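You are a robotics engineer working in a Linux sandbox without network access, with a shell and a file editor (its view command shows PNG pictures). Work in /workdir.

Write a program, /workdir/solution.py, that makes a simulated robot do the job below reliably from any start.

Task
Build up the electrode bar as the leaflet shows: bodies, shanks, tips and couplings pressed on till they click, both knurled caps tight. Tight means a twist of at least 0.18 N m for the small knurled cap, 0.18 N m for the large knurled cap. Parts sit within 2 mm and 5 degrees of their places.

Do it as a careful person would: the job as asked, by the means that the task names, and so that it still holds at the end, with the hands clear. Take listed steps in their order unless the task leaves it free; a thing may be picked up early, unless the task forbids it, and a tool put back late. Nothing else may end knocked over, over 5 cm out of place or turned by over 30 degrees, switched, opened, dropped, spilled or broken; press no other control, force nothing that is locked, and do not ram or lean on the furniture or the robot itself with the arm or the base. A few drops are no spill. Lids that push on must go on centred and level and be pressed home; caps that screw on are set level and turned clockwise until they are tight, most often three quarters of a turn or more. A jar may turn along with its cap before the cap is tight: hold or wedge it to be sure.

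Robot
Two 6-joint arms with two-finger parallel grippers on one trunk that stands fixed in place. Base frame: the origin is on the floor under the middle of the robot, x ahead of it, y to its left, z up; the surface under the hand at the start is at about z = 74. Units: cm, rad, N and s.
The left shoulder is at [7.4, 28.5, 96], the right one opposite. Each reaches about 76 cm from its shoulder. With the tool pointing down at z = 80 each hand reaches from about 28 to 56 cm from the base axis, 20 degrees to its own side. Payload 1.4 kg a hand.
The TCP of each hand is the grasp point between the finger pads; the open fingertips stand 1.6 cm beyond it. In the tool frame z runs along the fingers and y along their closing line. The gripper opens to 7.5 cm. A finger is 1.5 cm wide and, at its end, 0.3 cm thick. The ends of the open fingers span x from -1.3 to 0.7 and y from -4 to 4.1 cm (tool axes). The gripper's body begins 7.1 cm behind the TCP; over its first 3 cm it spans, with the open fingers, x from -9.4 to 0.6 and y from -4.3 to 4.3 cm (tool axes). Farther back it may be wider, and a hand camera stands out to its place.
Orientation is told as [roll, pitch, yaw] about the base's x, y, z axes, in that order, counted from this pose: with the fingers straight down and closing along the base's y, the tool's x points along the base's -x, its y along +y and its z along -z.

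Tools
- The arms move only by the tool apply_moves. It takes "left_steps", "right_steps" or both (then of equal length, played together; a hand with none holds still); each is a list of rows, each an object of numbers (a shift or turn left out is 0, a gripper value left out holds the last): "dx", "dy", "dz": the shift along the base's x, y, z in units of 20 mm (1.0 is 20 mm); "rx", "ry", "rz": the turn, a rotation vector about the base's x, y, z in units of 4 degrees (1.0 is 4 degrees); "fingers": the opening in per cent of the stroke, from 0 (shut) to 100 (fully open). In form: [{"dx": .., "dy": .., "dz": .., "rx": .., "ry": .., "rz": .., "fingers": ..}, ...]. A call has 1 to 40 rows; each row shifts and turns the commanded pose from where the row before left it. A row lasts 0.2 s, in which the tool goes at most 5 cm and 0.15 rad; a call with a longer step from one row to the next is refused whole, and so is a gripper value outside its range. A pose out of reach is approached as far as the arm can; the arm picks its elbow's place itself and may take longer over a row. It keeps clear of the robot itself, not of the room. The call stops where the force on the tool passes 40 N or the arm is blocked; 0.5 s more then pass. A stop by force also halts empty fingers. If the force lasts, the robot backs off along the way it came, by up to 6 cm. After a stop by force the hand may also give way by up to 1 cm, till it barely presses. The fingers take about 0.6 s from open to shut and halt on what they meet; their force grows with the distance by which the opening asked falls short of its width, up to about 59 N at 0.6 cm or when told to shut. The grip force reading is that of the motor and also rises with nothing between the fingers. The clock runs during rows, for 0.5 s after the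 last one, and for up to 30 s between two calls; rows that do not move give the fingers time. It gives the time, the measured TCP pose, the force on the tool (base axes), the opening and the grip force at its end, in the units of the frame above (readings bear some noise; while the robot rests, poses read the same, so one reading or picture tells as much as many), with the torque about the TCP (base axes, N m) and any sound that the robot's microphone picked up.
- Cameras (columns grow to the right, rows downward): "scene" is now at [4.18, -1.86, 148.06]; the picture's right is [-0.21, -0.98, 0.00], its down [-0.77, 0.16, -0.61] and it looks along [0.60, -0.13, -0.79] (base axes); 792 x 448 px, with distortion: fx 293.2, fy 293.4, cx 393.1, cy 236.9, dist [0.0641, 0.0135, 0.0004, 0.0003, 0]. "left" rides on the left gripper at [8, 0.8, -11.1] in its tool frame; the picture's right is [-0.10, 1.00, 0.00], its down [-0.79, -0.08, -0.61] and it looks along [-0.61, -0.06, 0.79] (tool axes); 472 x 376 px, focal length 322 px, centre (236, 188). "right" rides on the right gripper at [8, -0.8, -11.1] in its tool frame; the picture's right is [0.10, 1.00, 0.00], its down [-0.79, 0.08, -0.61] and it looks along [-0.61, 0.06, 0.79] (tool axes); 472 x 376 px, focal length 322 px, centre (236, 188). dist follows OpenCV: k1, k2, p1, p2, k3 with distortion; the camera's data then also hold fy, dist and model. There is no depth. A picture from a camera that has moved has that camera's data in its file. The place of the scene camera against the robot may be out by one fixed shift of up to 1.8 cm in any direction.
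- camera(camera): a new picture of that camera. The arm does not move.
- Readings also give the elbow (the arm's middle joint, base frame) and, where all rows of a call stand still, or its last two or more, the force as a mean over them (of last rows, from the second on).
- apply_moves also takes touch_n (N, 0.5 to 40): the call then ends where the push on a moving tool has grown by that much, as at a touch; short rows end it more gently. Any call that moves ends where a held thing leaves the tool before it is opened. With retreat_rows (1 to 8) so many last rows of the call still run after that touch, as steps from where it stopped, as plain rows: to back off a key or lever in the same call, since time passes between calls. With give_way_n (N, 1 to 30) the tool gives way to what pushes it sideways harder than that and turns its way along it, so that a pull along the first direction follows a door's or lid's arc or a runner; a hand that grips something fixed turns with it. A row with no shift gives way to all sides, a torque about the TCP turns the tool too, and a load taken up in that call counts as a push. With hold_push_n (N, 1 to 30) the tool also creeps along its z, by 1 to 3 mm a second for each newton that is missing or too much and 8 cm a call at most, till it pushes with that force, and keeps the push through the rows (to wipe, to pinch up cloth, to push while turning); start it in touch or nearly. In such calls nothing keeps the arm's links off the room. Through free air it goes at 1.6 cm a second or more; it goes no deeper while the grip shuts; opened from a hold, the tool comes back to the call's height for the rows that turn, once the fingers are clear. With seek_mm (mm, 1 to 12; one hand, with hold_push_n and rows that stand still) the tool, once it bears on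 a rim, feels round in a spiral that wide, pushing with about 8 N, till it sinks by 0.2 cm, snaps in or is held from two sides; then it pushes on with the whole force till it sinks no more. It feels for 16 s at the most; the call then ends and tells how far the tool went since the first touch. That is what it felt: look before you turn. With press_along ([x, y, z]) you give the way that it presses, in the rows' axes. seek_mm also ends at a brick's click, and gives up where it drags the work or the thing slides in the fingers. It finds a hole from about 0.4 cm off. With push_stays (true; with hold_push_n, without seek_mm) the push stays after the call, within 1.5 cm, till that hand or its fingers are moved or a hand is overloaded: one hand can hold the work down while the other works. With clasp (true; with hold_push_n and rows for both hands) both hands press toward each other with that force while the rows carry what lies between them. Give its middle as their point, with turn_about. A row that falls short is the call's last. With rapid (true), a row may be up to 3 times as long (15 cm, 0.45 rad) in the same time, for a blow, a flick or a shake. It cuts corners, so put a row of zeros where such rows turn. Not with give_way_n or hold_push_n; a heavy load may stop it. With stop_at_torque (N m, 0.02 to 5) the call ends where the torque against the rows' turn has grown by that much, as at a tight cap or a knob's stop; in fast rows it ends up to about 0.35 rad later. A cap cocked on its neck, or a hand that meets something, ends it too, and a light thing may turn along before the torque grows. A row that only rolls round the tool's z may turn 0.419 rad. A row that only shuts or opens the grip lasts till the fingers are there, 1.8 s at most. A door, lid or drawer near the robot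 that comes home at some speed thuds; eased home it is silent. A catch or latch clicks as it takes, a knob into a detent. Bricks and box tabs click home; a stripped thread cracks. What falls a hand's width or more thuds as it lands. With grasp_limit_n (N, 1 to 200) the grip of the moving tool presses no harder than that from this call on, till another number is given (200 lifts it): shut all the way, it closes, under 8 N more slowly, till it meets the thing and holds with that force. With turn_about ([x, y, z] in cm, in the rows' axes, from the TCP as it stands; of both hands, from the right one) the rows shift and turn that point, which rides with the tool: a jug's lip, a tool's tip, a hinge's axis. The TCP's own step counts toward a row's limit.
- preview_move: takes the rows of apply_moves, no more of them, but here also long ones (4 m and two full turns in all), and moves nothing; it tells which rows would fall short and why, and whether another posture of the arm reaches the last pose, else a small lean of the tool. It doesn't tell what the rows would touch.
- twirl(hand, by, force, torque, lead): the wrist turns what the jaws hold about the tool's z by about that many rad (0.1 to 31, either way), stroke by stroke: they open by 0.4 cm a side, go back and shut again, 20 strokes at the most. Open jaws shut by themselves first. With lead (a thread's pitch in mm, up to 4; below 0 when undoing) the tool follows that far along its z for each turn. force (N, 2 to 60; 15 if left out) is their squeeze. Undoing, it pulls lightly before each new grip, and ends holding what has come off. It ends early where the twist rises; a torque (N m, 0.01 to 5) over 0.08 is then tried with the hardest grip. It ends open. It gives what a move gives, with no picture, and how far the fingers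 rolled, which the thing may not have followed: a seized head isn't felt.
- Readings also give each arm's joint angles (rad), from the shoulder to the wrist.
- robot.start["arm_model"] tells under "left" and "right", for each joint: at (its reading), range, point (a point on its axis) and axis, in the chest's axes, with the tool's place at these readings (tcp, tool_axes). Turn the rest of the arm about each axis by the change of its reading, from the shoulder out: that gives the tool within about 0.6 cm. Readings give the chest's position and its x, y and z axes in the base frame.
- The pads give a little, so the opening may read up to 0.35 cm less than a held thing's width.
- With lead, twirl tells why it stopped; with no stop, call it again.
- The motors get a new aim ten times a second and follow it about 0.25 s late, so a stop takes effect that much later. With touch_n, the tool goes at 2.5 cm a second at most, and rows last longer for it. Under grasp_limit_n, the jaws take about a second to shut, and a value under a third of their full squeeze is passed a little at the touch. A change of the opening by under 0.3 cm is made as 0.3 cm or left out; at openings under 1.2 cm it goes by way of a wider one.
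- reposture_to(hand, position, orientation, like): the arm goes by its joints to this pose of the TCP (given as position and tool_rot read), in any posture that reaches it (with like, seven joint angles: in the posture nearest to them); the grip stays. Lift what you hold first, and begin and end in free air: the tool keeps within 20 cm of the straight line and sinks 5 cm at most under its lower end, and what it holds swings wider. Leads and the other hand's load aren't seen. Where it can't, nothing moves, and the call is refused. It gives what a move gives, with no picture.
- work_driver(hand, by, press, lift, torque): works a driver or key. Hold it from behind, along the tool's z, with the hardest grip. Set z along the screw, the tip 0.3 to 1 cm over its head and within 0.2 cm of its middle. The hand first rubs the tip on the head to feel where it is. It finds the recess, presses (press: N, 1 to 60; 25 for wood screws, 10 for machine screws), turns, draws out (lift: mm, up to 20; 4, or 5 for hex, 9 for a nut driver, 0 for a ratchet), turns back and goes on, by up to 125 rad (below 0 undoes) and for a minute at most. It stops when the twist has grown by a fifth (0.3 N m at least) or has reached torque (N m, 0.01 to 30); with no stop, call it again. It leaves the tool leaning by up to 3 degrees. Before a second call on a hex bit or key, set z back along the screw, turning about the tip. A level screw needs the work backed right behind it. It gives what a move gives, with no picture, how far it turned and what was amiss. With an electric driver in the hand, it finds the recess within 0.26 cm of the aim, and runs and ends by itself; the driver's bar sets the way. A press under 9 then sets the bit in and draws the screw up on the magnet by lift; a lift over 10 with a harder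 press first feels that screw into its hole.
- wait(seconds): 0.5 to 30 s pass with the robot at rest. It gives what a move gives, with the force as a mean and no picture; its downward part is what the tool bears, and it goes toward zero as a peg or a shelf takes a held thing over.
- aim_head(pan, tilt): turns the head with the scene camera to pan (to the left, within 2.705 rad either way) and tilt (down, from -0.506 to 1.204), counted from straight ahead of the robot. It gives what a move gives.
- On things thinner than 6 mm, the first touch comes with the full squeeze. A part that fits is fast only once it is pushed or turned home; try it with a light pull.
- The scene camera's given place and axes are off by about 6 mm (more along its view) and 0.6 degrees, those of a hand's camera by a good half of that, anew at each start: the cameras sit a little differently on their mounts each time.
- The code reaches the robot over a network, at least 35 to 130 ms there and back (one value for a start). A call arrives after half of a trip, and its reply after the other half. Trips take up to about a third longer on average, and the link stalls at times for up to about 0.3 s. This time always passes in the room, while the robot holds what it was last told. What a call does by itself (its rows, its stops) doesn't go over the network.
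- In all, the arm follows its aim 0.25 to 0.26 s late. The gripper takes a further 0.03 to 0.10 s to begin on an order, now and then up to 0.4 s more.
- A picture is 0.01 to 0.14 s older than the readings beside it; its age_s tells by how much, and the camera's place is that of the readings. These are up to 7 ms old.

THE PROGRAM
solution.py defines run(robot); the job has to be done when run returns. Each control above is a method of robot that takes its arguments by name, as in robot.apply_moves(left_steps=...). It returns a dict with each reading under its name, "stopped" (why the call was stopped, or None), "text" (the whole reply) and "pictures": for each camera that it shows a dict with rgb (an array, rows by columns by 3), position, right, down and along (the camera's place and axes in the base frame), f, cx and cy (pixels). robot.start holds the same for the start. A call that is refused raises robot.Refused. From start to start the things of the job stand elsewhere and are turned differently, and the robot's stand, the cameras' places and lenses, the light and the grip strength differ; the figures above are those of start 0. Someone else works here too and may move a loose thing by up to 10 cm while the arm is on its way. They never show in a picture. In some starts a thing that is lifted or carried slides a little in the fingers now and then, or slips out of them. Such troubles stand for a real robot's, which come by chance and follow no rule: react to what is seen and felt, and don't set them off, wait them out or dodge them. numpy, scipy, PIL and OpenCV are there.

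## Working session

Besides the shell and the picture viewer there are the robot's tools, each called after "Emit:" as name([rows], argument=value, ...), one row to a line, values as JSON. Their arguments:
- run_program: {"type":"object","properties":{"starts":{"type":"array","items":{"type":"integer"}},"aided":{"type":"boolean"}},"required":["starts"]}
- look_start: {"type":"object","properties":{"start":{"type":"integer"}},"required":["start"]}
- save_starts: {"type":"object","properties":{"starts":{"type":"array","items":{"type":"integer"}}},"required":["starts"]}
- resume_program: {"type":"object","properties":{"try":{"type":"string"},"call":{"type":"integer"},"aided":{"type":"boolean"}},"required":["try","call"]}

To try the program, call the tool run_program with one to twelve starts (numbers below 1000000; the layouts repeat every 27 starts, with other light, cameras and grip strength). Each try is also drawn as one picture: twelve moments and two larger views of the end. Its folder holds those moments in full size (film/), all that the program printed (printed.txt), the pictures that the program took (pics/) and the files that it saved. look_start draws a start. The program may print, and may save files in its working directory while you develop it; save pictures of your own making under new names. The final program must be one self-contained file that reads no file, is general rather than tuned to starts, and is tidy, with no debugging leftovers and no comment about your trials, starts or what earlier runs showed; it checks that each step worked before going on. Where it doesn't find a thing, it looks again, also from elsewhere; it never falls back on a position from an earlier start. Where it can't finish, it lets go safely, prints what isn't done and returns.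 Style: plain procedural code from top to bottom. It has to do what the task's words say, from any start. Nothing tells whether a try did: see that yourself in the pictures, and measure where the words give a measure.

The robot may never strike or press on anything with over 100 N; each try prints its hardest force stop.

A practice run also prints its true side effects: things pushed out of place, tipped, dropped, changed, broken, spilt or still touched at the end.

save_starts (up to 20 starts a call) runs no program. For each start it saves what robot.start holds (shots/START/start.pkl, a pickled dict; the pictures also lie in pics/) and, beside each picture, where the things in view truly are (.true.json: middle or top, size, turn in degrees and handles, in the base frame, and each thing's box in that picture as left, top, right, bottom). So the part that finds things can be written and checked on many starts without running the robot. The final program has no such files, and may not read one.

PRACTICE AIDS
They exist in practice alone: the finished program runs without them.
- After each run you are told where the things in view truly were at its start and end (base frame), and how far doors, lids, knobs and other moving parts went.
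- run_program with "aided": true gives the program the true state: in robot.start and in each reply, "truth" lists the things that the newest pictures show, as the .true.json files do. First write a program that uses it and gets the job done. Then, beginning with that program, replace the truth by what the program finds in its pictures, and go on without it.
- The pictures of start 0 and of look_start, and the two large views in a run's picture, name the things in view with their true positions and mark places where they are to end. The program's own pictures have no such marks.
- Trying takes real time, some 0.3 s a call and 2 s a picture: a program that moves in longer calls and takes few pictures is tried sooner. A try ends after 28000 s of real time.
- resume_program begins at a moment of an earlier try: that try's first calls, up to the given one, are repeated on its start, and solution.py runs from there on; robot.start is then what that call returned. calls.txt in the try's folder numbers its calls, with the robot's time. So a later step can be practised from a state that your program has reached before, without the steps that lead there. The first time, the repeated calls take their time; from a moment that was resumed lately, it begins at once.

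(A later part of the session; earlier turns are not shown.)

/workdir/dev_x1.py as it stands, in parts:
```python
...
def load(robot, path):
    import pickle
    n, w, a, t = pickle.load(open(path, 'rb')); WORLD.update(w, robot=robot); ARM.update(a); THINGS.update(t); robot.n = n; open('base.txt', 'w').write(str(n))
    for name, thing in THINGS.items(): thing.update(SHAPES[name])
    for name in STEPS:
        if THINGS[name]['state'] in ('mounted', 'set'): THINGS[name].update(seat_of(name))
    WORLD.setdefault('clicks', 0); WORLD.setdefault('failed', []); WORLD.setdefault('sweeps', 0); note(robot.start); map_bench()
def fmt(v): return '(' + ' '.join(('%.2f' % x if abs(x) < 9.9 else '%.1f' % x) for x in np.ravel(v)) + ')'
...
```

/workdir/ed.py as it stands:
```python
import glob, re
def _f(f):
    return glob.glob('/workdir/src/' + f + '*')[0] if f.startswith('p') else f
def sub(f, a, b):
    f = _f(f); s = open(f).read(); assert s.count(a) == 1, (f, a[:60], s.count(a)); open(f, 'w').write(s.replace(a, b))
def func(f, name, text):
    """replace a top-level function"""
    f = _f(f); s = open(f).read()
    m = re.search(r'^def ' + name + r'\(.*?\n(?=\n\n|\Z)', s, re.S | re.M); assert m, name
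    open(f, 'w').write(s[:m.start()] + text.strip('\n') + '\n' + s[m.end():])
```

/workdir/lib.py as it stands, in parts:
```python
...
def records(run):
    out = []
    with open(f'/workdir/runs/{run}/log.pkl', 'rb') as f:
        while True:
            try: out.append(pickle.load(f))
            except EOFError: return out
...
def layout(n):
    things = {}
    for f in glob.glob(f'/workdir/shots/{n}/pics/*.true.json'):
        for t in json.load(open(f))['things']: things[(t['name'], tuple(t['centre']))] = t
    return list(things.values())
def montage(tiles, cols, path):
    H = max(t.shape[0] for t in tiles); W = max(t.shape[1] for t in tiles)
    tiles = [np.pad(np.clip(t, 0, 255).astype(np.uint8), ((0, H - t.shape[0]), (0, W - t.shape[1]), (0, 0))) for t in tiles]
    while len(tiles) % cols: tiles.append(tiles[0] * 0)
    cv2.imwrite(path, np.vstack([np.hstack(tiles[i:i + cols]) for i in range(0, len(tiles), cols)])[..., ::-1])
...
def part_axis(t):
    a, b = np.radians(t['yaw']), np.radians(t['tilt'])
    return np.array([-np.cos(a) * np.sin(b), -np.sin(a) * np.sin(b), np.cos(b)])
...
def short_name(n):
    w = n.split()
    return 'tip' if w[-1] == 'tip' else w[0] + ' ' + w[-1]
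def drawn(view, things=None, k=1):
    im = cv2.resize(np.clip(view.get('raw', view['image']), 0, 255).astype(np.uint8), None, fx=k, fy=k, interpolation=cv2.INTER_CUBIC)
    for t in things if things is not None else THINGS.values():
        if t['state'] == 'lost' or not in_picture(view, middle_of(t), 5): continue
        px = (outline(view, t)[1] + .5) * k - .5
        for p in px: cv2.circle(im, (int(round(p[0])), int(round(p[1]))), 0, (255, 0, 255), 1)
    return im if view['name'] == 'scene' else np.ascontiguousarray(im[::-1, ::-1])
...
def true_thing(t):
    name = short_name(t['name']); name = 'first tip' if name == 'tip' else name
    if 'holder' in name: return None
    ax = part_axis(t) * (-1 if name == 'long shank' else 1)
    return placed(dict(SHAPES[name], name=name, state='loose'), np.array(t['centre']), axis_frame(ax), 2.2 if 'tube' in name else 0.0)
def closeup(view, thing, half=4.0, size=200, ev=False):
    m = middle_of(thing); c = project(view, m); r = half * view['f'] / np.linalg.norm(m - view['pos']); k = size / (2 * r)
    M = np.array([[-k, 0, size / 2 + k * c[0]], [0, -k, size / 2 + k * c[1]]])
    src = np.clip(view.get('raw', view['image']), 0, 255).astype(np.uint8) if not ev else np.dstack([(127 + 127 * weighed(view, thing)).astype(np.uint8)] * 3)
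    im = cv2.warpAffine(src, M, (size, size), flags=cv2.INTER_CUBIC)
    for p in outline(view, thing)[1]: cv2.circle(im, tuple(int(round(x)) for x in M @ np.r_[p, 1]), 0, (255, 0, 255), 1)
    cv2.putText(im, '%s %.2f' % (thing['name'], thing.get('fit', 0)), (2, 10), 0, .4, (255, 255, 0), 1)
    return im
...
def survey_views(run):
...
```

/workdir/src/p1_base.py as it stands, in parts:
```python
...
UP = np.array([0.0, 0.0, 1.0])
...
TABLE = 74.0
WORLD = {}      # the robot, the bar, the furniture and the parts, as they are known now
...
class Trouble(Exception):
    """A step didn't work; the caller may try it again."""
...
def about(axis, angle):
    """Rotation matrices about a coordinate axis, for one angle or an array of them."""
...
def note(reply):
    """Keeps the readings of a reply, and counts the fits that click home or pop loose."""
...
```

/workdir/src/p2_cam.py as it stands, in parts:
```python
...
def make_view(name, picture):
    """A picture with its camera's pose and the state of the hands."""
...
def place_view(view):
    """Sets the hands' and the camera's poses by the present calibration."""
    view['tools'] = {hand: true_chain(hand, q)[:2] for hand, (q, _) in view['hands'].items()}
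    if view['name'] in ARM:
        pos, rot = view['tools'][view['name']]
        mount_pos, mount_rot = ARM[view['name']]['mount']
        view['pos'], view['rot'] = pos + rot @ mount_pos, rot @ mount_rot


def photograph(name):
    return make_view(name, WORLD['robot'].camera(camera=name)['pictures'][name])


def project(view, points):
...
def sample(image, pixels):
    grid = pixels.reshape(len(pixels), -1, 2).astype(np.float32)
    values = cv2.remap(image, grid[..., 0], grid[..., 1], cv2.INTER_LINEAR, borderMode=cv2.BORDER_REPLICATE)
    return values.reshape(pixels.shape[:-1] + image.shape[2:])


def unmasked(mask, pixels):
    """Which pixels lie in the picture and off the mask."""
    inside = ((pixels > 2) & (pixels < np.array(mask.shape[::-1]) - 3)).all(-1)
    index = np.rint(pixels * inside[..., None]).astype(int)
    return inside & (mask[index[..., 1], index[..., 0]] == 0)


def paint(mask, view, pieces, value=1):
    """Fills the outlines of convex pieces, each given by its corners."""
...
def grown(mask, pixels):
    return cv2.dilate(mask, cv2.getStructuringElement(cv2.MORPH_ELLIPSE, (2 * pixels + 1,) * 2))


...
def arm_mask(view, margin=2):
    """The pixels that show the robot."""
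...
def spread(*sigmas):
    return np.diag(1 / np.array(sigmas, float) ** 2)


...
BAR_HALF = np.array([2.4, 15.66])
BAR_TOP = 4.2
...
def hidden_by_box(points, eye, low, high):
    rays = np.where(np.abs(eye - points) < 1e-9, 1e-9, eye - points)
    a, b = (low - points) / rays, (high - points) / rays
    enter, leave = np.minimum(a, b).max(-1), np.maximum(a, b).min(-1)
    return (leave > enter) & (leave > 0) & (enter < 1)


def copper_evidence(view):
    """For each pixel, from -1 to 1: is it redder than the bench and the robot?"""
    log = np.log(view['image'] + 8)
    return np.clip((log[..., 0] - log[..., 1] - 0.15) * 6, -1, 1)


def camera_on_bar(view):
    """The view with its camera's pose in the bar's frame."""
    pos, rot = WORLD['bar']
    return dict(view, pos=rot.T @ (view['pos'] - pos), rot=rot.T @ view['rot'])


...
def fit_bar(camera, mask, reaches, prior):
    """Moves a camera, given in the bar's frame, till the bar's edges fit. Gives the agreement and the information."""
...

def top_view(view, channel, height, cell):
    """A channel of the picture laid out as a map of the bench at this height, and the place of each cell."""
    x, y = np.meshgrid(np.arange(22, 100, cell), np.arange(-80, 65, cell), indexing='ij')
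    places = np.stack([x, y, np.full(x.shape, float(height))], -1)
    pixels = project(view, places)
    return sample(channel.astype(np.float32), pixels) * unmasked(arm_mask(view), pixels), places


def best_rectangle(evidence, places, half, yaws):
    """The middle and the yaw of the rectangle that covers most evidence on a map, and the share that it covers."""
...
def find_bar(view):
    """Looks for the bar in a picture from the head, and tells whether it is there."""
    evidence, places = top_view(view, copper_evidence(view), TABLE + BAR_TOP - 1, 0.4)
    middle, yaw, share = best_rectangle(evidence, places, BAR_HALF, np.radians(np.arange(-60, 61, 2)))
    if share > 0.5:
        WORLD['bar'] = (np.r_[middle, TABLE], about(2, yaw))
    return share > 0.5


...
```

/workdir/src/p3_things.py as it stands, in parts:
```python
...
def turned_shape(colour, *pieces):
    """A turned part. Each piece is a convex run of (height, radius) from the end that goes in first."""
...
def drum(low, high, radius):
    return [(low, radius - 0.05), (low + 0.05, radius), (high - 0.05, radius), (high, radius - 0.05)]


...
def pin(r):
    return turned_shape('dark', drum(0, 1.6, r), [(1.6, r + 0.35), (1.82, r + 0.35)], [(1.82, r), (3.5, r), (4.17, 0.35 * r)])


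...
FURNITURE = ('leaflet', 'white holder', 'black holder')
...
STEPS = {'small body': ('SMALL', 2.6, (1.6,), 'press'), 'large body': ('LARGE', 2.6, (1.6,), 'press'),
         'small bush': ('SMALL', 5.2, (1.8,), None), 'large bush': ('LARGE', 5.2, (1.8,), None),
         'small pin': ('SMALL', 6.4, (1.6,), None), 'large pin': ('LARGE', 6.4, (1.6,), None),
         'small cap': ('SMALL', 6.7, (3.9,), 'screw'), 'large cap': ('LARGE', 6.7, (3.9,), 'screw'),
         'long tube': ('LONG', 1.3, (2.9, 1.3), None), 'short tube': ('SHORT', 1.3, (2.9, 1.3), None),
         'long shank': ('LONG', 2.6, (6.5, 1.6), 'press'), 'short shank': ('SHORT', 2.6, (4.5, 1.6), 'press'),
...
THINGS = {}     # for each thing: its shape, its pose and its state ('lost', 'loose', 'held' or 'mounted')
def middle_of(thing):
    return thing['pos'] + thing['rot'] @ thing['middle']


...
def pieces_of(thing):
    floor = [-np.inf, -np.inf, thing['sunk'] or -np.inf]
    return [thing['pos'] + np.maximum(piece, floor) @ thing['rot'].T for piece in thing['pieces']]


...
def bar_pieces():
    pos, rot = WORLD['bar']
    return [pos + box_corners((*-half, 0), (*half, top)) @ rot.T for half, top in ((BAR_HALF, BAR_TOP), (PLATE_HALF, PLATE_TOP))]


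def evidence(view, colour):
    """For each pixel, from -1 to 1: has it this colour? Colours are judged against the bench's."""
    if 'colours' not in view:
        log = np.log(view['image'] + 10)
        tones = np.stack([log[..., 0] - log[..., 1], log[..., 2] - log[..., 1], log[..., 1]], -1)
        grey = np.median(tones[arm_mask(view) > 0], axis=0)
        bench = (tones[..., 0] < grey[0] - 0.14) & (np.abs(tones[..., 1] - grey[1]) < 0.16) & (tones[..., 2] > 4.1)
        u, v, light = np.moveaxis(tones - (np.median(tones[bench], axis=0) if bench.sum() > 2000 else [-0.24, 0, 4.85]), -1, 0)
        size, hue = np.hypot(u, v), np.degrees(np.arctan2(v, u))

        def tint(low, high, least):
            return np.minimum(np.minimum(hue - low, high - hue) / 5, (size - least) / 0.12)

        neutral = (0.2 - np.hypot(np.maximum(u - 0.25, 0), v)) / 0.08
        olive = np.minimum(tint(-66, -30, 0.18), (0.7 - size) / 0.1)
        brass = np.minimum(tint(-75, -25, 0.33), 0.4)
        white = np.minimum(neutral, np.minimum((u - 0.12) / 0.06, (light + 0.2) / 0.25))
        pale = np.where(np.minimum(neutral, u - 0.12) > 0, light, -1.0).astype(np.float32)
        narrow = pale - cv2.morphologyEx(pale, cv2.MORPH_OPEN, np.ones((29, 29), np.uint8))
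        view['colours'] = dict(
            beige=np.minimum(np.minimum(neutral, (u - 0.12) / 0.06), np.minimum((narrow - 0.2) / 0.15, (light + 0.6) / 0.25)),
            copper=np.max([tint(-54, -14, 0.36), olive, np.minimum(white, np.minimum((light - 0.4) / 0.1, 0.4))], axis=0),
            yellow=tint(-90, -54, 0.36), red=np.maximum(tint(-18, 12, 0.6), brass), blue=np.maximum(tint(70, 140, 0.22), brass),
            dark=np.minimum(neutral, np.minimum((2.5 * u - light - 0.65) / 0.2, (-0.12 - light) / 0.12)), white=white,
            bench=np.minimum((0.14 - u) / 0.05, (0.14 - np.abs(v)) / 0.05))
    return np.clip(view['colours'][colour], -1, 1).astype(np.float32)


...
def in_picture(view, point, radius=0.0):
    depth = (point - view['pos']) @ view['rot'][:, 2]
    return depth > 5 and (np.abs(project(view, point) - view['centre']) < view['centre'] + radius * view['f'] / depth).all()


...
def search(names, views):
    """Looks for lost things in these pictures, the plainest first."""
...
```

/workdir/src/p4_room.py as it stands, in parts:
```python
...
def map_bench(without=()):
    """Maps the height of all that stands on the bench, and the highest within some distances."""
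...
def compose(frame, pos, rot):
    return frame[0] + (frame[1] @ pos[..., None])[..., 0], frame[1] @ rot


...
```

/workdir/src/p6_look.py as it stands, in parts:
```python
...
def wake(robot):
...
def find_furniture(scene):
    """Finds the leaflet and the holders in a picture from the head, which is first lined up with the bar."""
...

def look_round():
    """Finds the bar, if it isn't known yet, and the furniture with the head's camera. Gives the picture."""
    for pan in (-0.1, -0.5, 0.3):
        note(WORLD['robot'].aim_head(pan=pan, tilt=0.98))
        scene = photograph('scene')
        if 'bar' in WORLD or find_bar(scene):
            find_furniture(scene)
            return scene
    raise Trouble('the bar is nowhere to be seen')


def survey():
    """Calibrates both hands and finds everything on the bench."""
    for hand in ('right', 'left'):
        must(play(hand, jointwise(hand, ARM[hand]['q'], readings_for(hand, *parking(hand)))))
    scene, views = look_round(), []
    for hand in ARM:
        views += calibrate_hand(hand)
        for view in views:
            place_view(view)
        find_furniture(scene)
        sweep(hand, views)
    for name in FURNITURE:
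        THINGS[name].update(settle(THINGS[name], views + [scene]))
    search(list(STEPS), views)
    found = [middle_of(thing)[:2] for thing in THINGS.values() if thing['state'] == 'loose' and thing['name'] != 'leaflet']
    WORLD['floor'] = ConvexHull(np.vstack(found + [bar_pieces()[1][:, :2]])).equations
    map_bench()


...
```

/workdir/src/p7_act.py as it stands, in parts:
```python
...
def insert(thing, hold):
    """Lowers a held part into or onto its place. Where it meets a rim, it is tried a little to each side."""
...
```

```bash
cd /workdir; tail -12 runs/027_start4/out.txt | cut -c1-200; cat > tmp/chk27.py <<'E'
import sys; sys.path.insert(0,'/workdir')
from lib import *
for s in sys.argv[2:]:
    run=f'{sys.argv[1]}_start{s}'
    R=records(run); truth={}
    for name,k,r in R:
        for t in r.get('truth') or []: truth[(t['name'],tuple(np.round(np.array(t['centre'])/3)) if 'tip' in t['name'] else 0)]=t
    truth=list(truth.values())
    print(run, 'views', sum(n=='camera' for n,k,r in R[:pickle.load(open(f'/workdir/runs/{run}/state_survey.pkl','rb'))[0]]))
    for tag in ('survey','end'):
        n,w,a,T=pickle.load(open(f'/workdir/runs/{run}/state_{tag}.pkl','rb'))
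        for t in T.values():
            c=[u for u in truth if short_name(u['name'])==short_name(t['name'])]
            if t['state']=='lost': print('  ',tag,t['name'],'LOST',[u['centre'] for u in c]); continue
            if not c: continue
            m=middle_of(t); u=min(c,key=lambda u:np.linalg.norm(u['centre']-m)); e=m-u['centre']
            d=t['rot'][:,2]@part_axis(u)*(-1 if t['name']=='long shank' else 1) if 'drums' in t else 1
            if np.linalg.norm(e)>(1.0 if 'drums' in t else 1.5) or d<0.97: print('  ',tag,t['name'],e,'dir %.2f fit %.2f lead %.2f'%(d,t['fit'],t.get('lead',0)),u['centre'])
E
python3 tmp/chk27.py 027 0 2 6 7 8 9 10
```

```text
    examine(t)
    ~~~~~~~^^^
  File "solution.py", line 1491, in examine
    views.append(look(nearer_hand(points[0]), points + 0.3 * UP, 19, views))
                 ~~~~^^^^^^^^^^^^^^^^^^^^^^^^^^^^^^^^^^^^^^^^^^^^^^^^^^^^^^
  File "solution.py", line 1341, in look
    station = viewpoint(hand, points, distance, earlier, gap)
  File "solution.py", line 1156, in viewpoint
    raise Trouble(f'the {hand} hand finds no place to look from')
<run_path>.Trouble: the right hand finds no place to look from

real 196 cpu 40
027_start0 views 21
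   survey small body [ 0.08  0.04 -0.03] dir -0.01 fit 0.81 lead 0.32 [48.9, -31.8, 75.3]
   survey long shank [ 0.09  0.19 -0.11] dir 0.02 fit 0.92 lead 0.25 [52.4, -0.3, 75.9]
   end small body [ 0.15  0.06 -0.03] dir 0.00 fit 0.78 lead 0.29 [48.9, -31.8, 75.3]
   end long shank [ 0.02  0.16 -0.09] dir 0.01 fit 0.99 lead 0.18 [52.4, -0.3, 75.9]
027_start2 views 19
   survey small body [-6.65 -1.65 -0.03] dir 1.00 fit 0.94 lead 0.35 [62.2, -25.2, 75.3]
   survey red coupling [ 0.42 -0.09 -0.02] dir -0.01 fit 0.65 lead 0.07 [50.7, 7.0, 75.0]
   end small body [ 0.4  -0.34 -0.02] dir 0.03 fit 0.84 lead 0.37 [62.2, -25.2, 75.3]
   end red coupling [ 0.18 -0.02 -0.02] dir -0.01 fit 0.82 lead 0.11 [50.7, 7.0, 75.0]
027_start6 views 21
   survey white holder [ 0.51 -2.32 -0.08] dir 1.00 fit 0.62 lead 1.00 [54.0, -39.0, 75.3]
   survey black holder [ 3.17 -0.1  -0.05] dir 1.00 fit 0.65 lead 1.00 [48.9, 15.9, 75.4]
   survey small pin [-13.42   7.37  -2.29] dir 0.00 fit 0.73 lead 0.13 [52.1, -16.3, 76.9]
   survey long tube [  0.63 -33.57  -4.  ] dir 0.06 fit 0.53 lead 1.00 [43.0, 19.3, 78.5]
   survey short tube [14.22 -1.46 -3.17] dir -0.00 fit 0.59 lead 1.00 [49.1, 18.7, 77.5]
   end white holder [ 0.51 -2.32 -0.08] dir 1.00 fit 0.62 lead 1.00 [54.0, -39.0, 75.3]
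   end black holder [ 3.17 -0.1  -0.05] dir 1.00 fit 0.65 lead 1.00 [48.9, 15.9, 75.4]
   end small pin [ 0.44 -0.74 -0.8 ] dir 1.00 fit 0.70 lead 1.00 [52.1, -16.3, 76.9]
   end long tube [20.87 -9.17 -4.15] dir 0.07 fit 0.93 lead 1.00 [43.0, 19.3, 78.5]
   end short tube [14.31 -1.44 -3.17] dir -0.00 fit 0.73 lead 1.00 [49.1, 18.7, 77.5]
027_start7 views 23
   survey large body [0.11 0.1  0.01] dir -0.01 fit 0.90 lead 0.42 [59.0, 6.6, 75.7]
   survey small pin [18.79 66.26 -2.47] dir 0.02 fit 0.76 lead 0.22 [54.3, -30.4, 77.1]
   survey short shank [ 0.28  0.21 -0.04] dir 0.01 fit 0.91 lead 0.17 [74.2, 35.9, 75.1]
   end large body [0.13 0.25 0.02] dir -0.00 fit 0.88 lead 0.57 [59.0, 6.6, 75.7]
   end small pin [19.   66.15 -2.47] dir 0.02 fit 0.59 lead 0.04 [54.3, -30.4, 77.1]
   end short shank [ 0.32  0.2  -0.04] dir 0.02 fit 0.98 lead 0.23 [74.2, 35.9, 75.1]
027_start8 views 20
   survey small pin [ 22.97 -56.7   -2.27] dir 0.00 fit 0.50 lead 0.06 [49.0, -9.8, 76.9]
   survey short shank [-0.22  0.12 -0.05] dir -0.06 fit 0.92 lead 0.21 [34.6, 1.6, 75.1]
   survey blue coupling [-0.1   0.25 -0.05] dir -1.00 fit 0.84 lead 0.02 [42.1, 28.3, 75.0]
   end small pin [15.92 30.26 -0.81] dir 1.00 fit 0.81 lead 1.00 [49.0, -9.8, 76.9]
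   end short shank [-0.15 -0.08 -0.05] dir -0.05 fit 0.93 lead 0.30 [34.6, 1.6, 75.1]
027_start9 views 22
   survey small pin [ 43.42 -67.43  -1.47] dir 0.00 fit 0.51 lead 0.03 [37.0, 11.9, 76.1]
   survey short shank [-0.03  0.24 -0.03] dir 0.01 fit 0.92 lead 0.22 [67.8, 1.8, 75.1]
   end small pin [ 11.05 -22.51  -1.47] dir 0.00 fit 0.88 lead 0.20 [37.0, 11.9, 76.1]
   end short shank [ 0.18  0.43 -0.03] dir -0.01 fit 0.94 lead 0.34 [67.8, 1.8, 75.1]
027_start10 views 22
   survey short shank [-0.02  0.01 -0.06] dir -0.33 fit 0.82 lead 0.18 [54.3, 3.5, 75.4]
   end short shank [-0.12 -0.41 -0.06] dir -0.32 fit 0.98 lead 0.32 [54.3, 3.5, 75.4]
```

```bash
cd /workdir && cat > tmp/v1.py <<'E'
import sys; sys.path.insert(0,'/workdir')
from lib import *
tiles=[]
for s in (6,7,8,9):
    views,truth=survey_views(f'027_start{s}')
    t=true_thing([u for u in truth if short_name(u['name'])=='small pin'][0])
    vs=[v for v in views if in_picture(v,middle_of(t)) and unmasked(arm_mask(v),project(v,middle_of(t)[None]))[0]]
    vs=sorted(vs,key=lambda v:np.linalg.norm(v['pos']-middle_of(t)))[:3]
    row=[]
    for v in vs: row+=[closeup(v,t,4.5,170)]
    while len(row)<3: row.append(row[0]*0)
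    row.append(closeup(vs[0],t,4.5,170,True))
    f=THINGS['small pin']
    vs=[v for v in views if in_picture(v,middle_of(f))][:2]
    for v in vs: row+=[closeup(v,f,4.5,170)]
    while len(row)<6: row.append(row[0]*0)
    tiles+=row
montage(tiles,6,'tmp/a.png')
E
python3 tmp/v1.py
```

```text
(no output)
```

View /workdir/tmp/a.png

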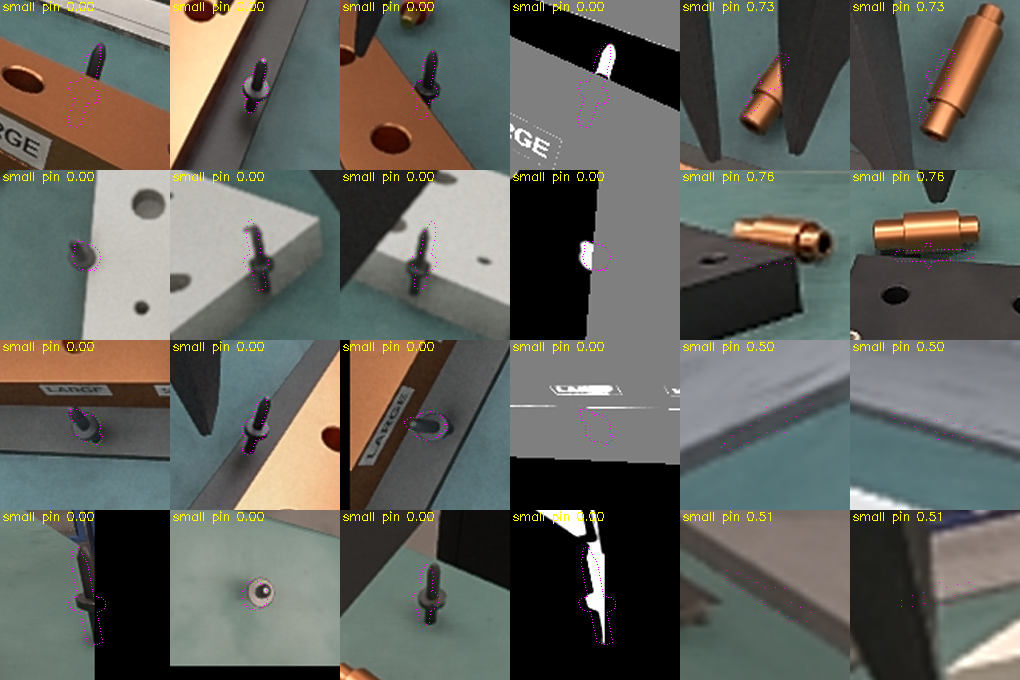

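```bash
cd /workdir && python3 - <<'E'
from lib import *
for n in range(20):
    out=[]
    for t in layout(n):
        if 'holder' in t['name'] or 'leaflet' in t['name']: continue
        if 'tube' in t['name']:
            if abs(t['foot_top_z'][0]-74.6)>.05 or t['tilt']>3: out.append((t['name'],t['centre'],t['tilt']))
            continue
        lying=short_name(t['name']).endswith(('body','shank','coupling'))
        if abs(t['foot_top_z'][0]-74)>.05 or abs(t['tilt']-90*lying)>2: out.append((short_name(t['name']),t['centre'],t['tilt'],t['foot_top_z'][0]))
    print(n,out)
E
```

```text
0 [('long shank', [52.4, -0.3, 75.9], 90, 74.5), ('small body', [48.9, -31.8, 75.3], 90, 73.5)]
1 []
2 [('red coupling', [50.7, 7.0, 75.0], 90, 73.6)]
3 []
4 [('red coupling', [52.4, 8.3, 75.8], 90, 74.6)]
5 [('long shank', [60.9, 4.7, 75.1], 90, 73.7), ('large body', [48.0, -11.9, 75.7], 90, 73.7), ('blue coupling', [55.5, 9.0, 75.0], 90, 73.6)]
6 [('small pin', [52.1, -16.3, 76.9], 0, 74.8)]
7 [('small pin', [54.3, -30.4, 77.1], 1, 75.0), ('short shank', [74.2, 35.9, 75.1], 90, 73.6), ('large body', [59.0, 6.6, 75.7], 90, 73.4)]
8 [('small pin', [49.0, -9.8, 76.9], 0, 74.8), ('short shank', [34.6, 1.6, 75.1], 91, 73.7)]
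9 [('short shank', [67.8, 1.8, 75.1], 90, 73.9)]
10 [('short shank', [54.3, 3.5, 75.4], 99, 73.5)]
11 []
12 [('blue coupling', [41.9, -0.8, 75.1], 97, 73.6)]
13 []
14 [('small pin', [49.8, -17.7, 76.9], 0, 74.8), ('blue coupling', [47.1, -7.3, 75.1], 99, 73.6)]
15 []
16 []
17 [('long shank', [55.9, -6.8, 75.1], 90, 73.8), ('short shank', [39.5, -5.2, 75.1], 90, 73.5), ('small body', [36.1, -6.1, 75.3], 90, 73.9)]
18 [('small body', [42.3, 1.8, 75.5], 99, 73.6), ('red coupling', [57.8, 30.4, 75.0], 90, 73.8)]
19 [('large body', [54.4, -20.2, 75.7], 90, 73.3)]
```

```bash
cd /workdir && cat > tmp/v2.py <<'E'
import sys; sys.path.insert(0,'/workdir')
from lib import *
tiles=[]
views,truth=survey_views('027_start6')
for n in ('black holder','white holder'):
    t=THINGS[n]
    vs=[v for v in views if in_picture(v,middle_of(t))]
    vs=sorted(vs,key=lambda v:np.linalg.norm(project(v,middle_of(t))-v['centre']))[:2]
    for v in vs: tiles+=[closeup(v,t,14,300)]
    tiles+=[closeup(vs[0],t,14,300,True)]
montage(tiles,3,'tmp/a.png')
E
python3 tmp/v2.py; python3 tmp/chk27.py 027 4 2>&1 | head -5
```

```text
027_start4 views 22
   survey small body [ 42.52 -39.12  -0.02] dir 0.93 fit 0.78 lead 0.13 [45.9, -40.5, 75.3]
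   survey small pin [ 18.95 -54.55  -1.47] dir -0.00 fit 0.89 lead 0.89 [69.5, -22.9, 76.1]
   survey blue coupling [-0.08  0.12 -0.01] dir -1.00 fit 0.84 lead 0.04 [32.3, 10.3, 75.0]
   survey red coupling [ 0.07 -0.02 -0.16] dir -0.00 fit 0.79 lead 0.18 [52.4, 8.3, 75.8]
```

View /workdir/tmp/a.png

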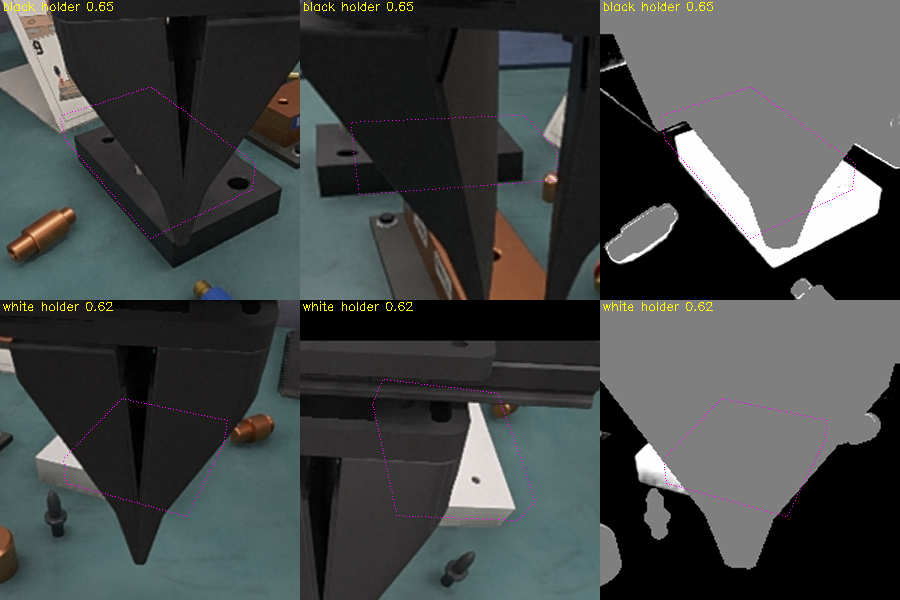

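```bash
cd /workdir && cat > tmp/v3.py <<'E'
import sys; sys.path.insert(0,'/workdir')
from lib import *
run='027_start6'
views,truth=survey_views(run)
R=records(run)
for i,(name,k,r) in enumerate(R):
    note(r)
    if name=='camera' and k['camera']=='scene':
        scene=make_view('scene',r['pictures']['scene']); scene['raw']=r['pictures']['scene']['rgb']; break
for n in STEPS: THINGS[n]['state']='lost'
find_furniture(scene)
for n in FURNITURE: print(n,middle_of(THINGS[n]),THINGS[n]['fit'])
a=drawn(scene,[THINGS[n] for n in FURNITURE],2)[200:700,350:1250]
views,truth=survey_views('027_start4')
t=true_thing([u for u in truth if short_name(u['name'])=='small body'][0])
vs=[v for v in views if in_picture(v,middle_of(t))][:5]
b=np.hstack([closeup(v,t,6,180) for v in vs]+[np.zeros((180,180,3),np.uint8)]*(5-len(vs)))
for n in STEPS: print(n, middle_of(THINGS[n]).round(0), end='; ')
cv2.imwrite('tmp/a.png',np.vstack([a,b])[...,::-1])
E
python3 tmp/v3.py
```

```text
leaflet [72.13 -0.57 87.09] 0.68999931000069
white holder [ 54.05 -39.28  75.3 ] 0.5604390000005605
black holder [48.96 15.8  75.4 ] 0.990908100000991
small body [ 88. -80.  75.]; large body [ 65. -35.  76.]; small bush [ 39. -35.  75.]; large bush [ 63. -17.  75.]; small pin [ 88. -77.  75.]; large pin [ 38. -27.  76.]; small cap [59.  5. 75.]; large cap [ 38. -15.  75.]; long tube [43. 28. 78.]; short tube [49. 28. 77.]; long shank [36. 25. 75.]; short shank [55. 10. 75.]; first tip [32. 26. 75.]; second tip [37. -3. 75.]; blue coupling [32. 10. 75.]; red coupling [52.  8. 76.]; 
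```

View /workdir/tmp/a.png

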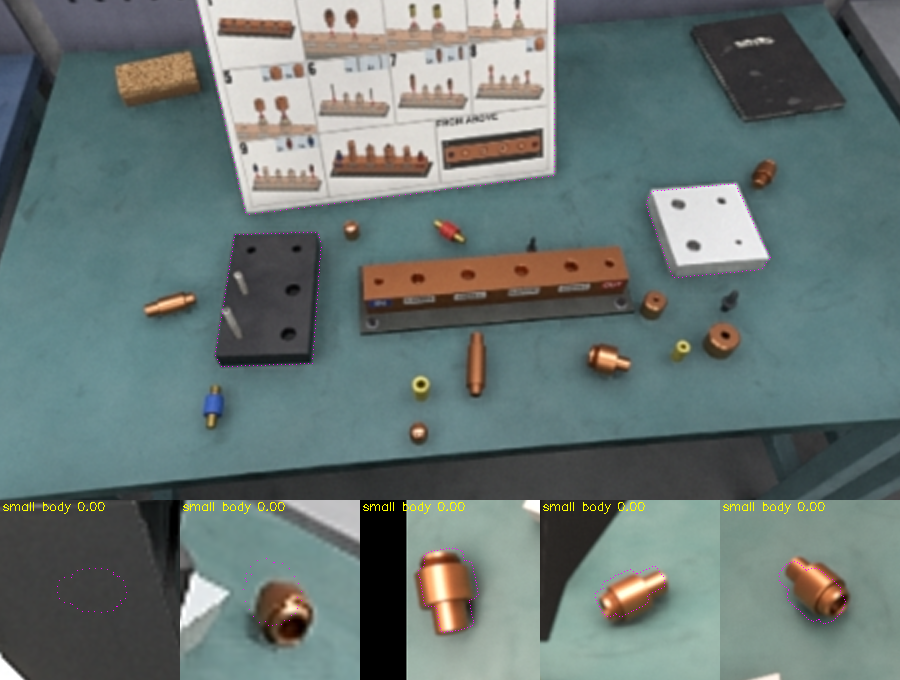

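```bash
cd /workdir && cat >> lib.py <<'E'
class Replay:
    """feeds recorded replies back"""
    def __init__(s, run): s.R = records(run); s.start = s.R[0][2]; s.n = 0; s.truth = None; s.t = 0
    def __getattr__(s, name):
        def g(**k):
            s.n += 1; assert s.R[s.n][0] == name, (s.n, name, s.R[s.n][0]); return s.R[s.n][2]
        return g
def all_truth(run, upto=None):
    truth = {}
    for name, k, r in records(run)[:upto]:
        for t in r.get('truth') or []: truth.setdefault((t['name'], tuple(np.round(np.array(t['centre']) / 3)) if 'tip' in t['name'] else 0), t)
    return list(truth.values())
E
cat > tmp/v4.py <<'E'
import sys; sys.path.insert(0,'/workdir')
from lib import *
ff=find_furniture
def find_furniture(scene):
    ff(scene); print('furn',WORLD['bar'][0],scene['pos'],[(fmt(middle_of(THINGS[n])),round(THINGS[n].get('fit',0),2)) for n in FURNITURE])
import lib; lib.find_furniture=find_furniture
rf=refine
def refine(thing,view,*a,**k):
    f=rf(thing,view,*a,**k)
    if 'holder' in thing['name'] and view['name']!='scene' and f['seen']>0: print('  ',thing['name'],view['name'],fmt(middle_of(f)),'%.2f %.2f'%(f['fit'],f['seen']))
    return f
lib.refine=refine
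wake(Replay('027_start6')); survey()
E
python3 tmp/v4.py 2>&1 | head -50
```

```text
furn [ 50.  -12.8  74. ] [  4.75  -0.98 146.63] [('(74.5 -2.98 87.1)', np.float64(0.68)), ('(55.0 -40.9 75.3)', np.float64(0.55)), ('(51.8 14.1 75.4)', np.float64(1.0))]
furn [ 47.94 -11.27  74.  ] [  4.5   -0.95 146.91] [('(74.6 -2.85 87.1)', np.float64(0.65)), ('(55.1 -41.3 75.3)', np.float64(0.54)), ('(51.7 14.2 75.4)', np.float64(0.99))]
furn [ 48.08 -11.09  74.  ] [  4.28  -0.72 147.36] [('(74.9 -2.41 87.1)', np.float64(0.5)), ('(55.3 -41.3 75.3)', np.float64(0.52)), ('(51.8 14.5 75.4)', np.float64(1.0))]
   white holder left (54.1 -39.1 75.3) 0.96 0.91
   white holder left (55.3 -40.4 75.3) 0.11 0.37
   white holder left (55.2 -41.1 75.3) 0.14 0.74
   white holder right (54.0 -39.1 75.3) 1.00 0.93
   white holder right (55.3 -41.3 75.3) 0.00 0.10
   white holder right (54.2 -42.2 75.3) 0.48 0.31
   white holder right (54.6 -41.3 75.3) 0.03 0.33
   white holder right (54.0 -39.6 75.3) 1.00 0.21
   white holder right (54.7 -40.4 75.3) 0.57 0.17
   white holder right (55.3 -41.3 75.3) 0.00 0.46
   black holder left (51.7 15.6 75.4) 0.75 0.10
   black holder left (51.9 15.7 75.4) 0.65 0.26
   black holder left (52.8 15.2 75.4) 0.53 0.71
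   black holder left (53.3 15.4 75.4) 0.65 0.24
   black holder left (51.3 16.2 75.4) 0.49 0.51
   black holder left (51.8 16.4 75.4) 0.66 0.85
   black holder left (53.2 16.1 75.4) 0.46 0.51
   black holder left (52.2 15.3 75.4) 0.45 0.28
   black holder left (50.8 15.9 75.4) 0.59 0.91
   black holder right (51.5 15.7 75.4) 0.53 0.84
   black holder right (51.9 16.0 75.4) 0.37 0.38
   black holder right (51.9 15.9 75.4) 0.28 0.30
```

```bash
cd /workdir && cat > tmp/v5.py <<'E'
import sys; sys.path.insert(0,'/workdir')
from lib import *
def thin(view):
    log=np.log(view['image']+10); light=log.mean(2)
    hat=cv2.morphologyEx(light,cv2.MORPH_BLACKHAT,cv2.getStructuringElement(cv2.MORPH_ELLIPSE,(19,19)))
    return hat, log
tiles=[]
for s,n in ((6,'small pin'),(7,'small pin'),(8,'small pin'),(9,'small pin'),(9,'large pin')):
    views,truth=survey_views(f'027_start{s}')
    t=true_thing([u for u in truth if short_name(u['name'])==n][0])
    vs=[v for v in views if in_picture(v,middle_of(t)) and unmasked(arm_mask(v),project(v,middle_of(t)[None]))[0]]
    vs=sorted(vs,key=lambda v:np.linalg.norm(v['pos']-middle_of(t)))[:4]
    row=[]
    for v in vs:
        hat,log=thin(v)
        px=project(v,(t['pos']+np.outer([.8,2.6,3.2],UP)))
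        print(s,'%.0f'%np.linalg.norm(v['pos']-middle_of(t)),sample(v['image'],px).round(0).tolist()[1:], sample(hat,px).round(2))
        row+=[closeup(v,t,4,130),closeup(dict(v,raw=np.dstack([np.clip(hat*255,0,255)]*3)),t,4,130)]
    while len(row)<8: row.append(row[0]*0)
    tiles+=row
montage(tiles,8,'tmp/a.png')
E
python3 tmp/v5.py
```

```text
6 27 [[87.0, 53.0, 38.0], [38.0, 36.0, 35.0]] [0.02 0.55 0.98]
6 27 [[30.0, 26.0, 26.0], [33.0, 30.0, 30.0]] [1.05 1.44 1.26]
6 29 [[20.0, 19.0, 20.0], [26.0, 26.0, 25.0]] [0.01 1.16 1.  ]
6 30 [[39.0, 32.0, 32.0], [42.0, 36.0, 36.0]] [0.23 0.91 0.83]
7 29 [[72.0, 71.0, 67.0], [71.0, 69.0, 66.0]] [0.24 0.34 0.36]
7 37 [[126.0, 124.0, 120.0], [126.0, 124.0, 118.0]] [0.61 0.42 0.43]
7 37 [[102.0, 100.0, 97.0], [115.0, 114.0, 110.0]] [0.55 0.69 0.57]
7 47 [[118.0, 117.0, 113.0], [71.0, 78.0, 75.0]] [0.8  0.35 0.39]
8 28 [[35.0, 41.0, 44.0], [34.0, 39.0, 43.0]] [0.2  0.62 0.64]
8 29 [[22.0, 23.0, 25.0], [27.0, 29.0, 29.0]] [1.41 1.37 1.18]
8 29 [[41.0, 46.0, 51.0], [73.0, 77.0, 80.0]] [0.74 0.46 0.09]
8 32 [[27.0, 33.0, 35.0], [30.0, 36.0, 38.0]] [0.56 0.39 0.32]
9 24 [[48.0, 50.0, 44.0], [48.0, 51.0, 45.0]] [0.73 0.35 0.19]
9 28 [[95.0, 89.0, 83.0], [68.0, 66.0, 61.0]] [0.   0.58 0.86]
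9 32 [[80.0, 84.0, 78.0], [88.0, 97.0, 89.0]] [0.37 0.3  0.27]
9 23 [[33.0, 33.0, 30.0], [37.0, 38.0, 34.0]] [0.6  0.35 0.26]
9 26 [[46.0, 48.0, 44.0], [52.0, 59.0, 52.0]] [0.28 0.26 0.35]
9 40 [[51.0, 46.0, 41.0], [64.0, 57.0, 52.0]] [0.93 0.5  0.42]
9 48 [[51.0, 48.0, 43.0], [64.0, 59.0, 52.0]] [1.05 0.64 0.47]
```

View /workdir/tmp/a.png

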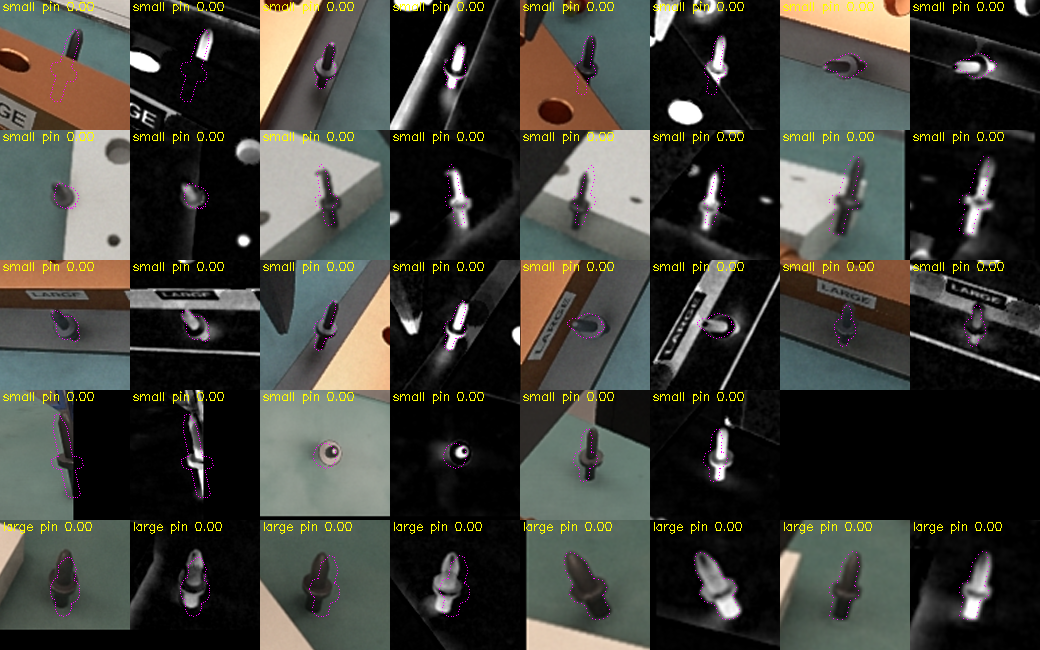

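```bash
cd /workdir && cat > tmp/e2.py <<'E'
import sys; sys.path.insert(0, '/workdir')
from ed import *
sub('p2', """        view['pos'], view['rot'] = pos + rot @ mount_pos, rot @ mount_rot
""", """        view['pos'], view['rot'] = pos + rot @ mount_pos, rot @ mount_rot
    elif 'head' in WORLD:
        view['pos'], view['rot'] = compose(WORLD['bar'], *WORLD['head'])
""")
func('p2', 'top_view', '''
def bench_grid(height, cell):
    x, y = np.meshgrid(np.arange(22, 90, cell), np.arange(-76, 60, cell), indexing='ij')
    return np.stack([x, y, np.full(x.shape, float(height))], -1)


def laid_out(view, channel, places):
    """What a channel of the picture holds at these places, or 0 where they are out of view."""
    pixels = project(view, places)
    return sample(channel.astype(np.float32), pixels) * unmasked(np.zeros(channel.shape), pixels)
''')
sub('p2', """    evidence, places = top_view(view, copper_evidence(view), TABLE + BAR_TOP - 1, 0.4)
    middle, yaw, share = best_rectangle(evidence, places, BAR_HALF, np.radians(np.arange(-60, 61, 2)))
    if share > 0.5:
        WORLD['bar'] = (np.r_[middle, TABLE], about(2, yaw))
    return share > 0.5
""", """    places, mask = bench_grid(TABLE + BAR_TOP - 1, 0.4), arm_mask(view)
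    copper = laid_out(view, copper_evidence(view) * (mask == 0), places)
    middle, yaw, share = best_rectangle(copper, places, BAR_HALF, np.radians(np.arange(-60, 61, 2)))
    if share > 0.5:
        WORLD['bar'] = (np.r_[middle, TABLE], about(2, yaw))
        camera = camera_on_bar(view)
        fit_bar(camera, mask, (8, 6, 4, 3, 2, 2), spread(1.5, 1.5, 1.5, .01, .01, .01))
        WORLD['head'] = camera['pos'], camera['rot']
    return share > 0.5
""")
sub('p2', 'Looks for the bar in a picture from the head, and tells whether it is there.', "Looks for the bar in a picture from the head, and measures the camera's pose against it.")
func('p6', 'find_furniture', '''
def find_furniture(scene):
    """Finds the leaflet and the holders in a picture from the head."""
    place_view(scene)
    for name in FURNITURE:
        THINGS[name]['state'] = 'lost'
    for name in FURNITURE:
        search([name], [scene])
    map_bench()
''')
func('p6', 'look_round', '''
def look_round():
    """Turns the head till it sees the bar. Gives that picture."""
    for pan in (-0.1, -0.5, 0.3):
        note(WORLD['robot'].aim_head(pan=pan, tilt=0.98))
        scene = photograph('scene')
        if find_bar(scene):
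            return scene
    raise Trouble('the bar is nowhere to be seen')
''')
sub('p6', """    scene, views = look_round(), []
""", """    scene, views = look_round(), []
    find_furniture(scene)
""")
sub('p6', """    look_round()
    WORLD['sweeps'] += 1
""", """    find_furniture(photograph('scene'))
    WORLD['sweeps'] += 1
""")
# pins
sub('p3', "return turned_shape('dark', drum(0, 1.6, r)", "return turned_shape('ceramic', drum(0, 1.6, r)")
sub('p3', """        view['colours'] = dict(
""", """        thin = cv2.morphologyEx(light.astype(np.float32), cv2.MORPH_BLACKHAT, cv2.getStructuringElement(cv2.MORPH_ELLIPSE, (23, 23)))
        strongest = cv2.dilate(thin, np.ones((7, 7), np.uint8))
        view['colours'] = dict(
            ceramic=np.minimum(np.minimum(neutral + 0.5, (u - 0.06) / 0.06), (thin - np.maximum(0.45 * strongest, 0.15)) / 0.15),
""")
func('p3', 'clutter', '''
def blocks():
    """The bar and the holders as boxes: a frame and two corners."""
    holders = [THINGS[name] for name in FURNITURE[1:] if THINGS[name]['state'] != 'lost']
    return [(WORLD['bar'], np.r_[-BAR_HALF, 0], np.r_[BAR_HALF, BAR_TOP])] + [((h['pos'], h['rot']), -h['half'], h['half']) for h in holders]


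def behind_blocks(points, eye):
    return np.any([hidden_by_box((points - pos) @ rot, (eye - pos) @ rot, low - 0.1, high + 0.1) for (pos, rot), low, high in blocks()], axis=0)


def clutter(view, thing):
    """The pixels where the thing can't be told from what else is known, and those where it may be hidden."""
    alike, other = arm_mask(view), np.zeros(view['image'].shape[:2], np.uint8)
    bar, plate = bar_pieces()
    paint(alike if thing['colour'] == 'copper' else other, view, [bar])
    if thing['colour'] == 'dark':
        alike |= paint(np.zeros_like(other), view, [plate]) & ~other
    for known in THINGS.values():
        if known['name'] != thing['name'] and known['state'] != 'lost':
            same = known['colour'] in (thing['colour'], 'white' if thing['colour'] in ('dark', 'beige') else '') or known['name'] == 'leaflet'
            if same or 'tube' not in thing['name'] or known['name'] != 'black holder':
                paint(alike if same else other, view, pieces_of(known))
    return grown(alike, 2), grown(other, 1)
''')
E
python3 tmp/e2.py; grep -n "'dark'" src/*.py
```

```text
src/p3_things.py:53:          'black holder': block_shape('dark', (10.4, 17, 2.8), 0, np.arange(0, 180, 6)),
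src/p3_things.py:156:    if thing['colour'] == 'dark':
src/p3_things.py:160:            same = known['colour'] in (thing['colour'], 'white' if thing['colour'] in ('dark', 'beige') else '') or known['name'] == 'leaflet'
src/p7_act.py:38:    if thing['colour'] != 'dark':
```

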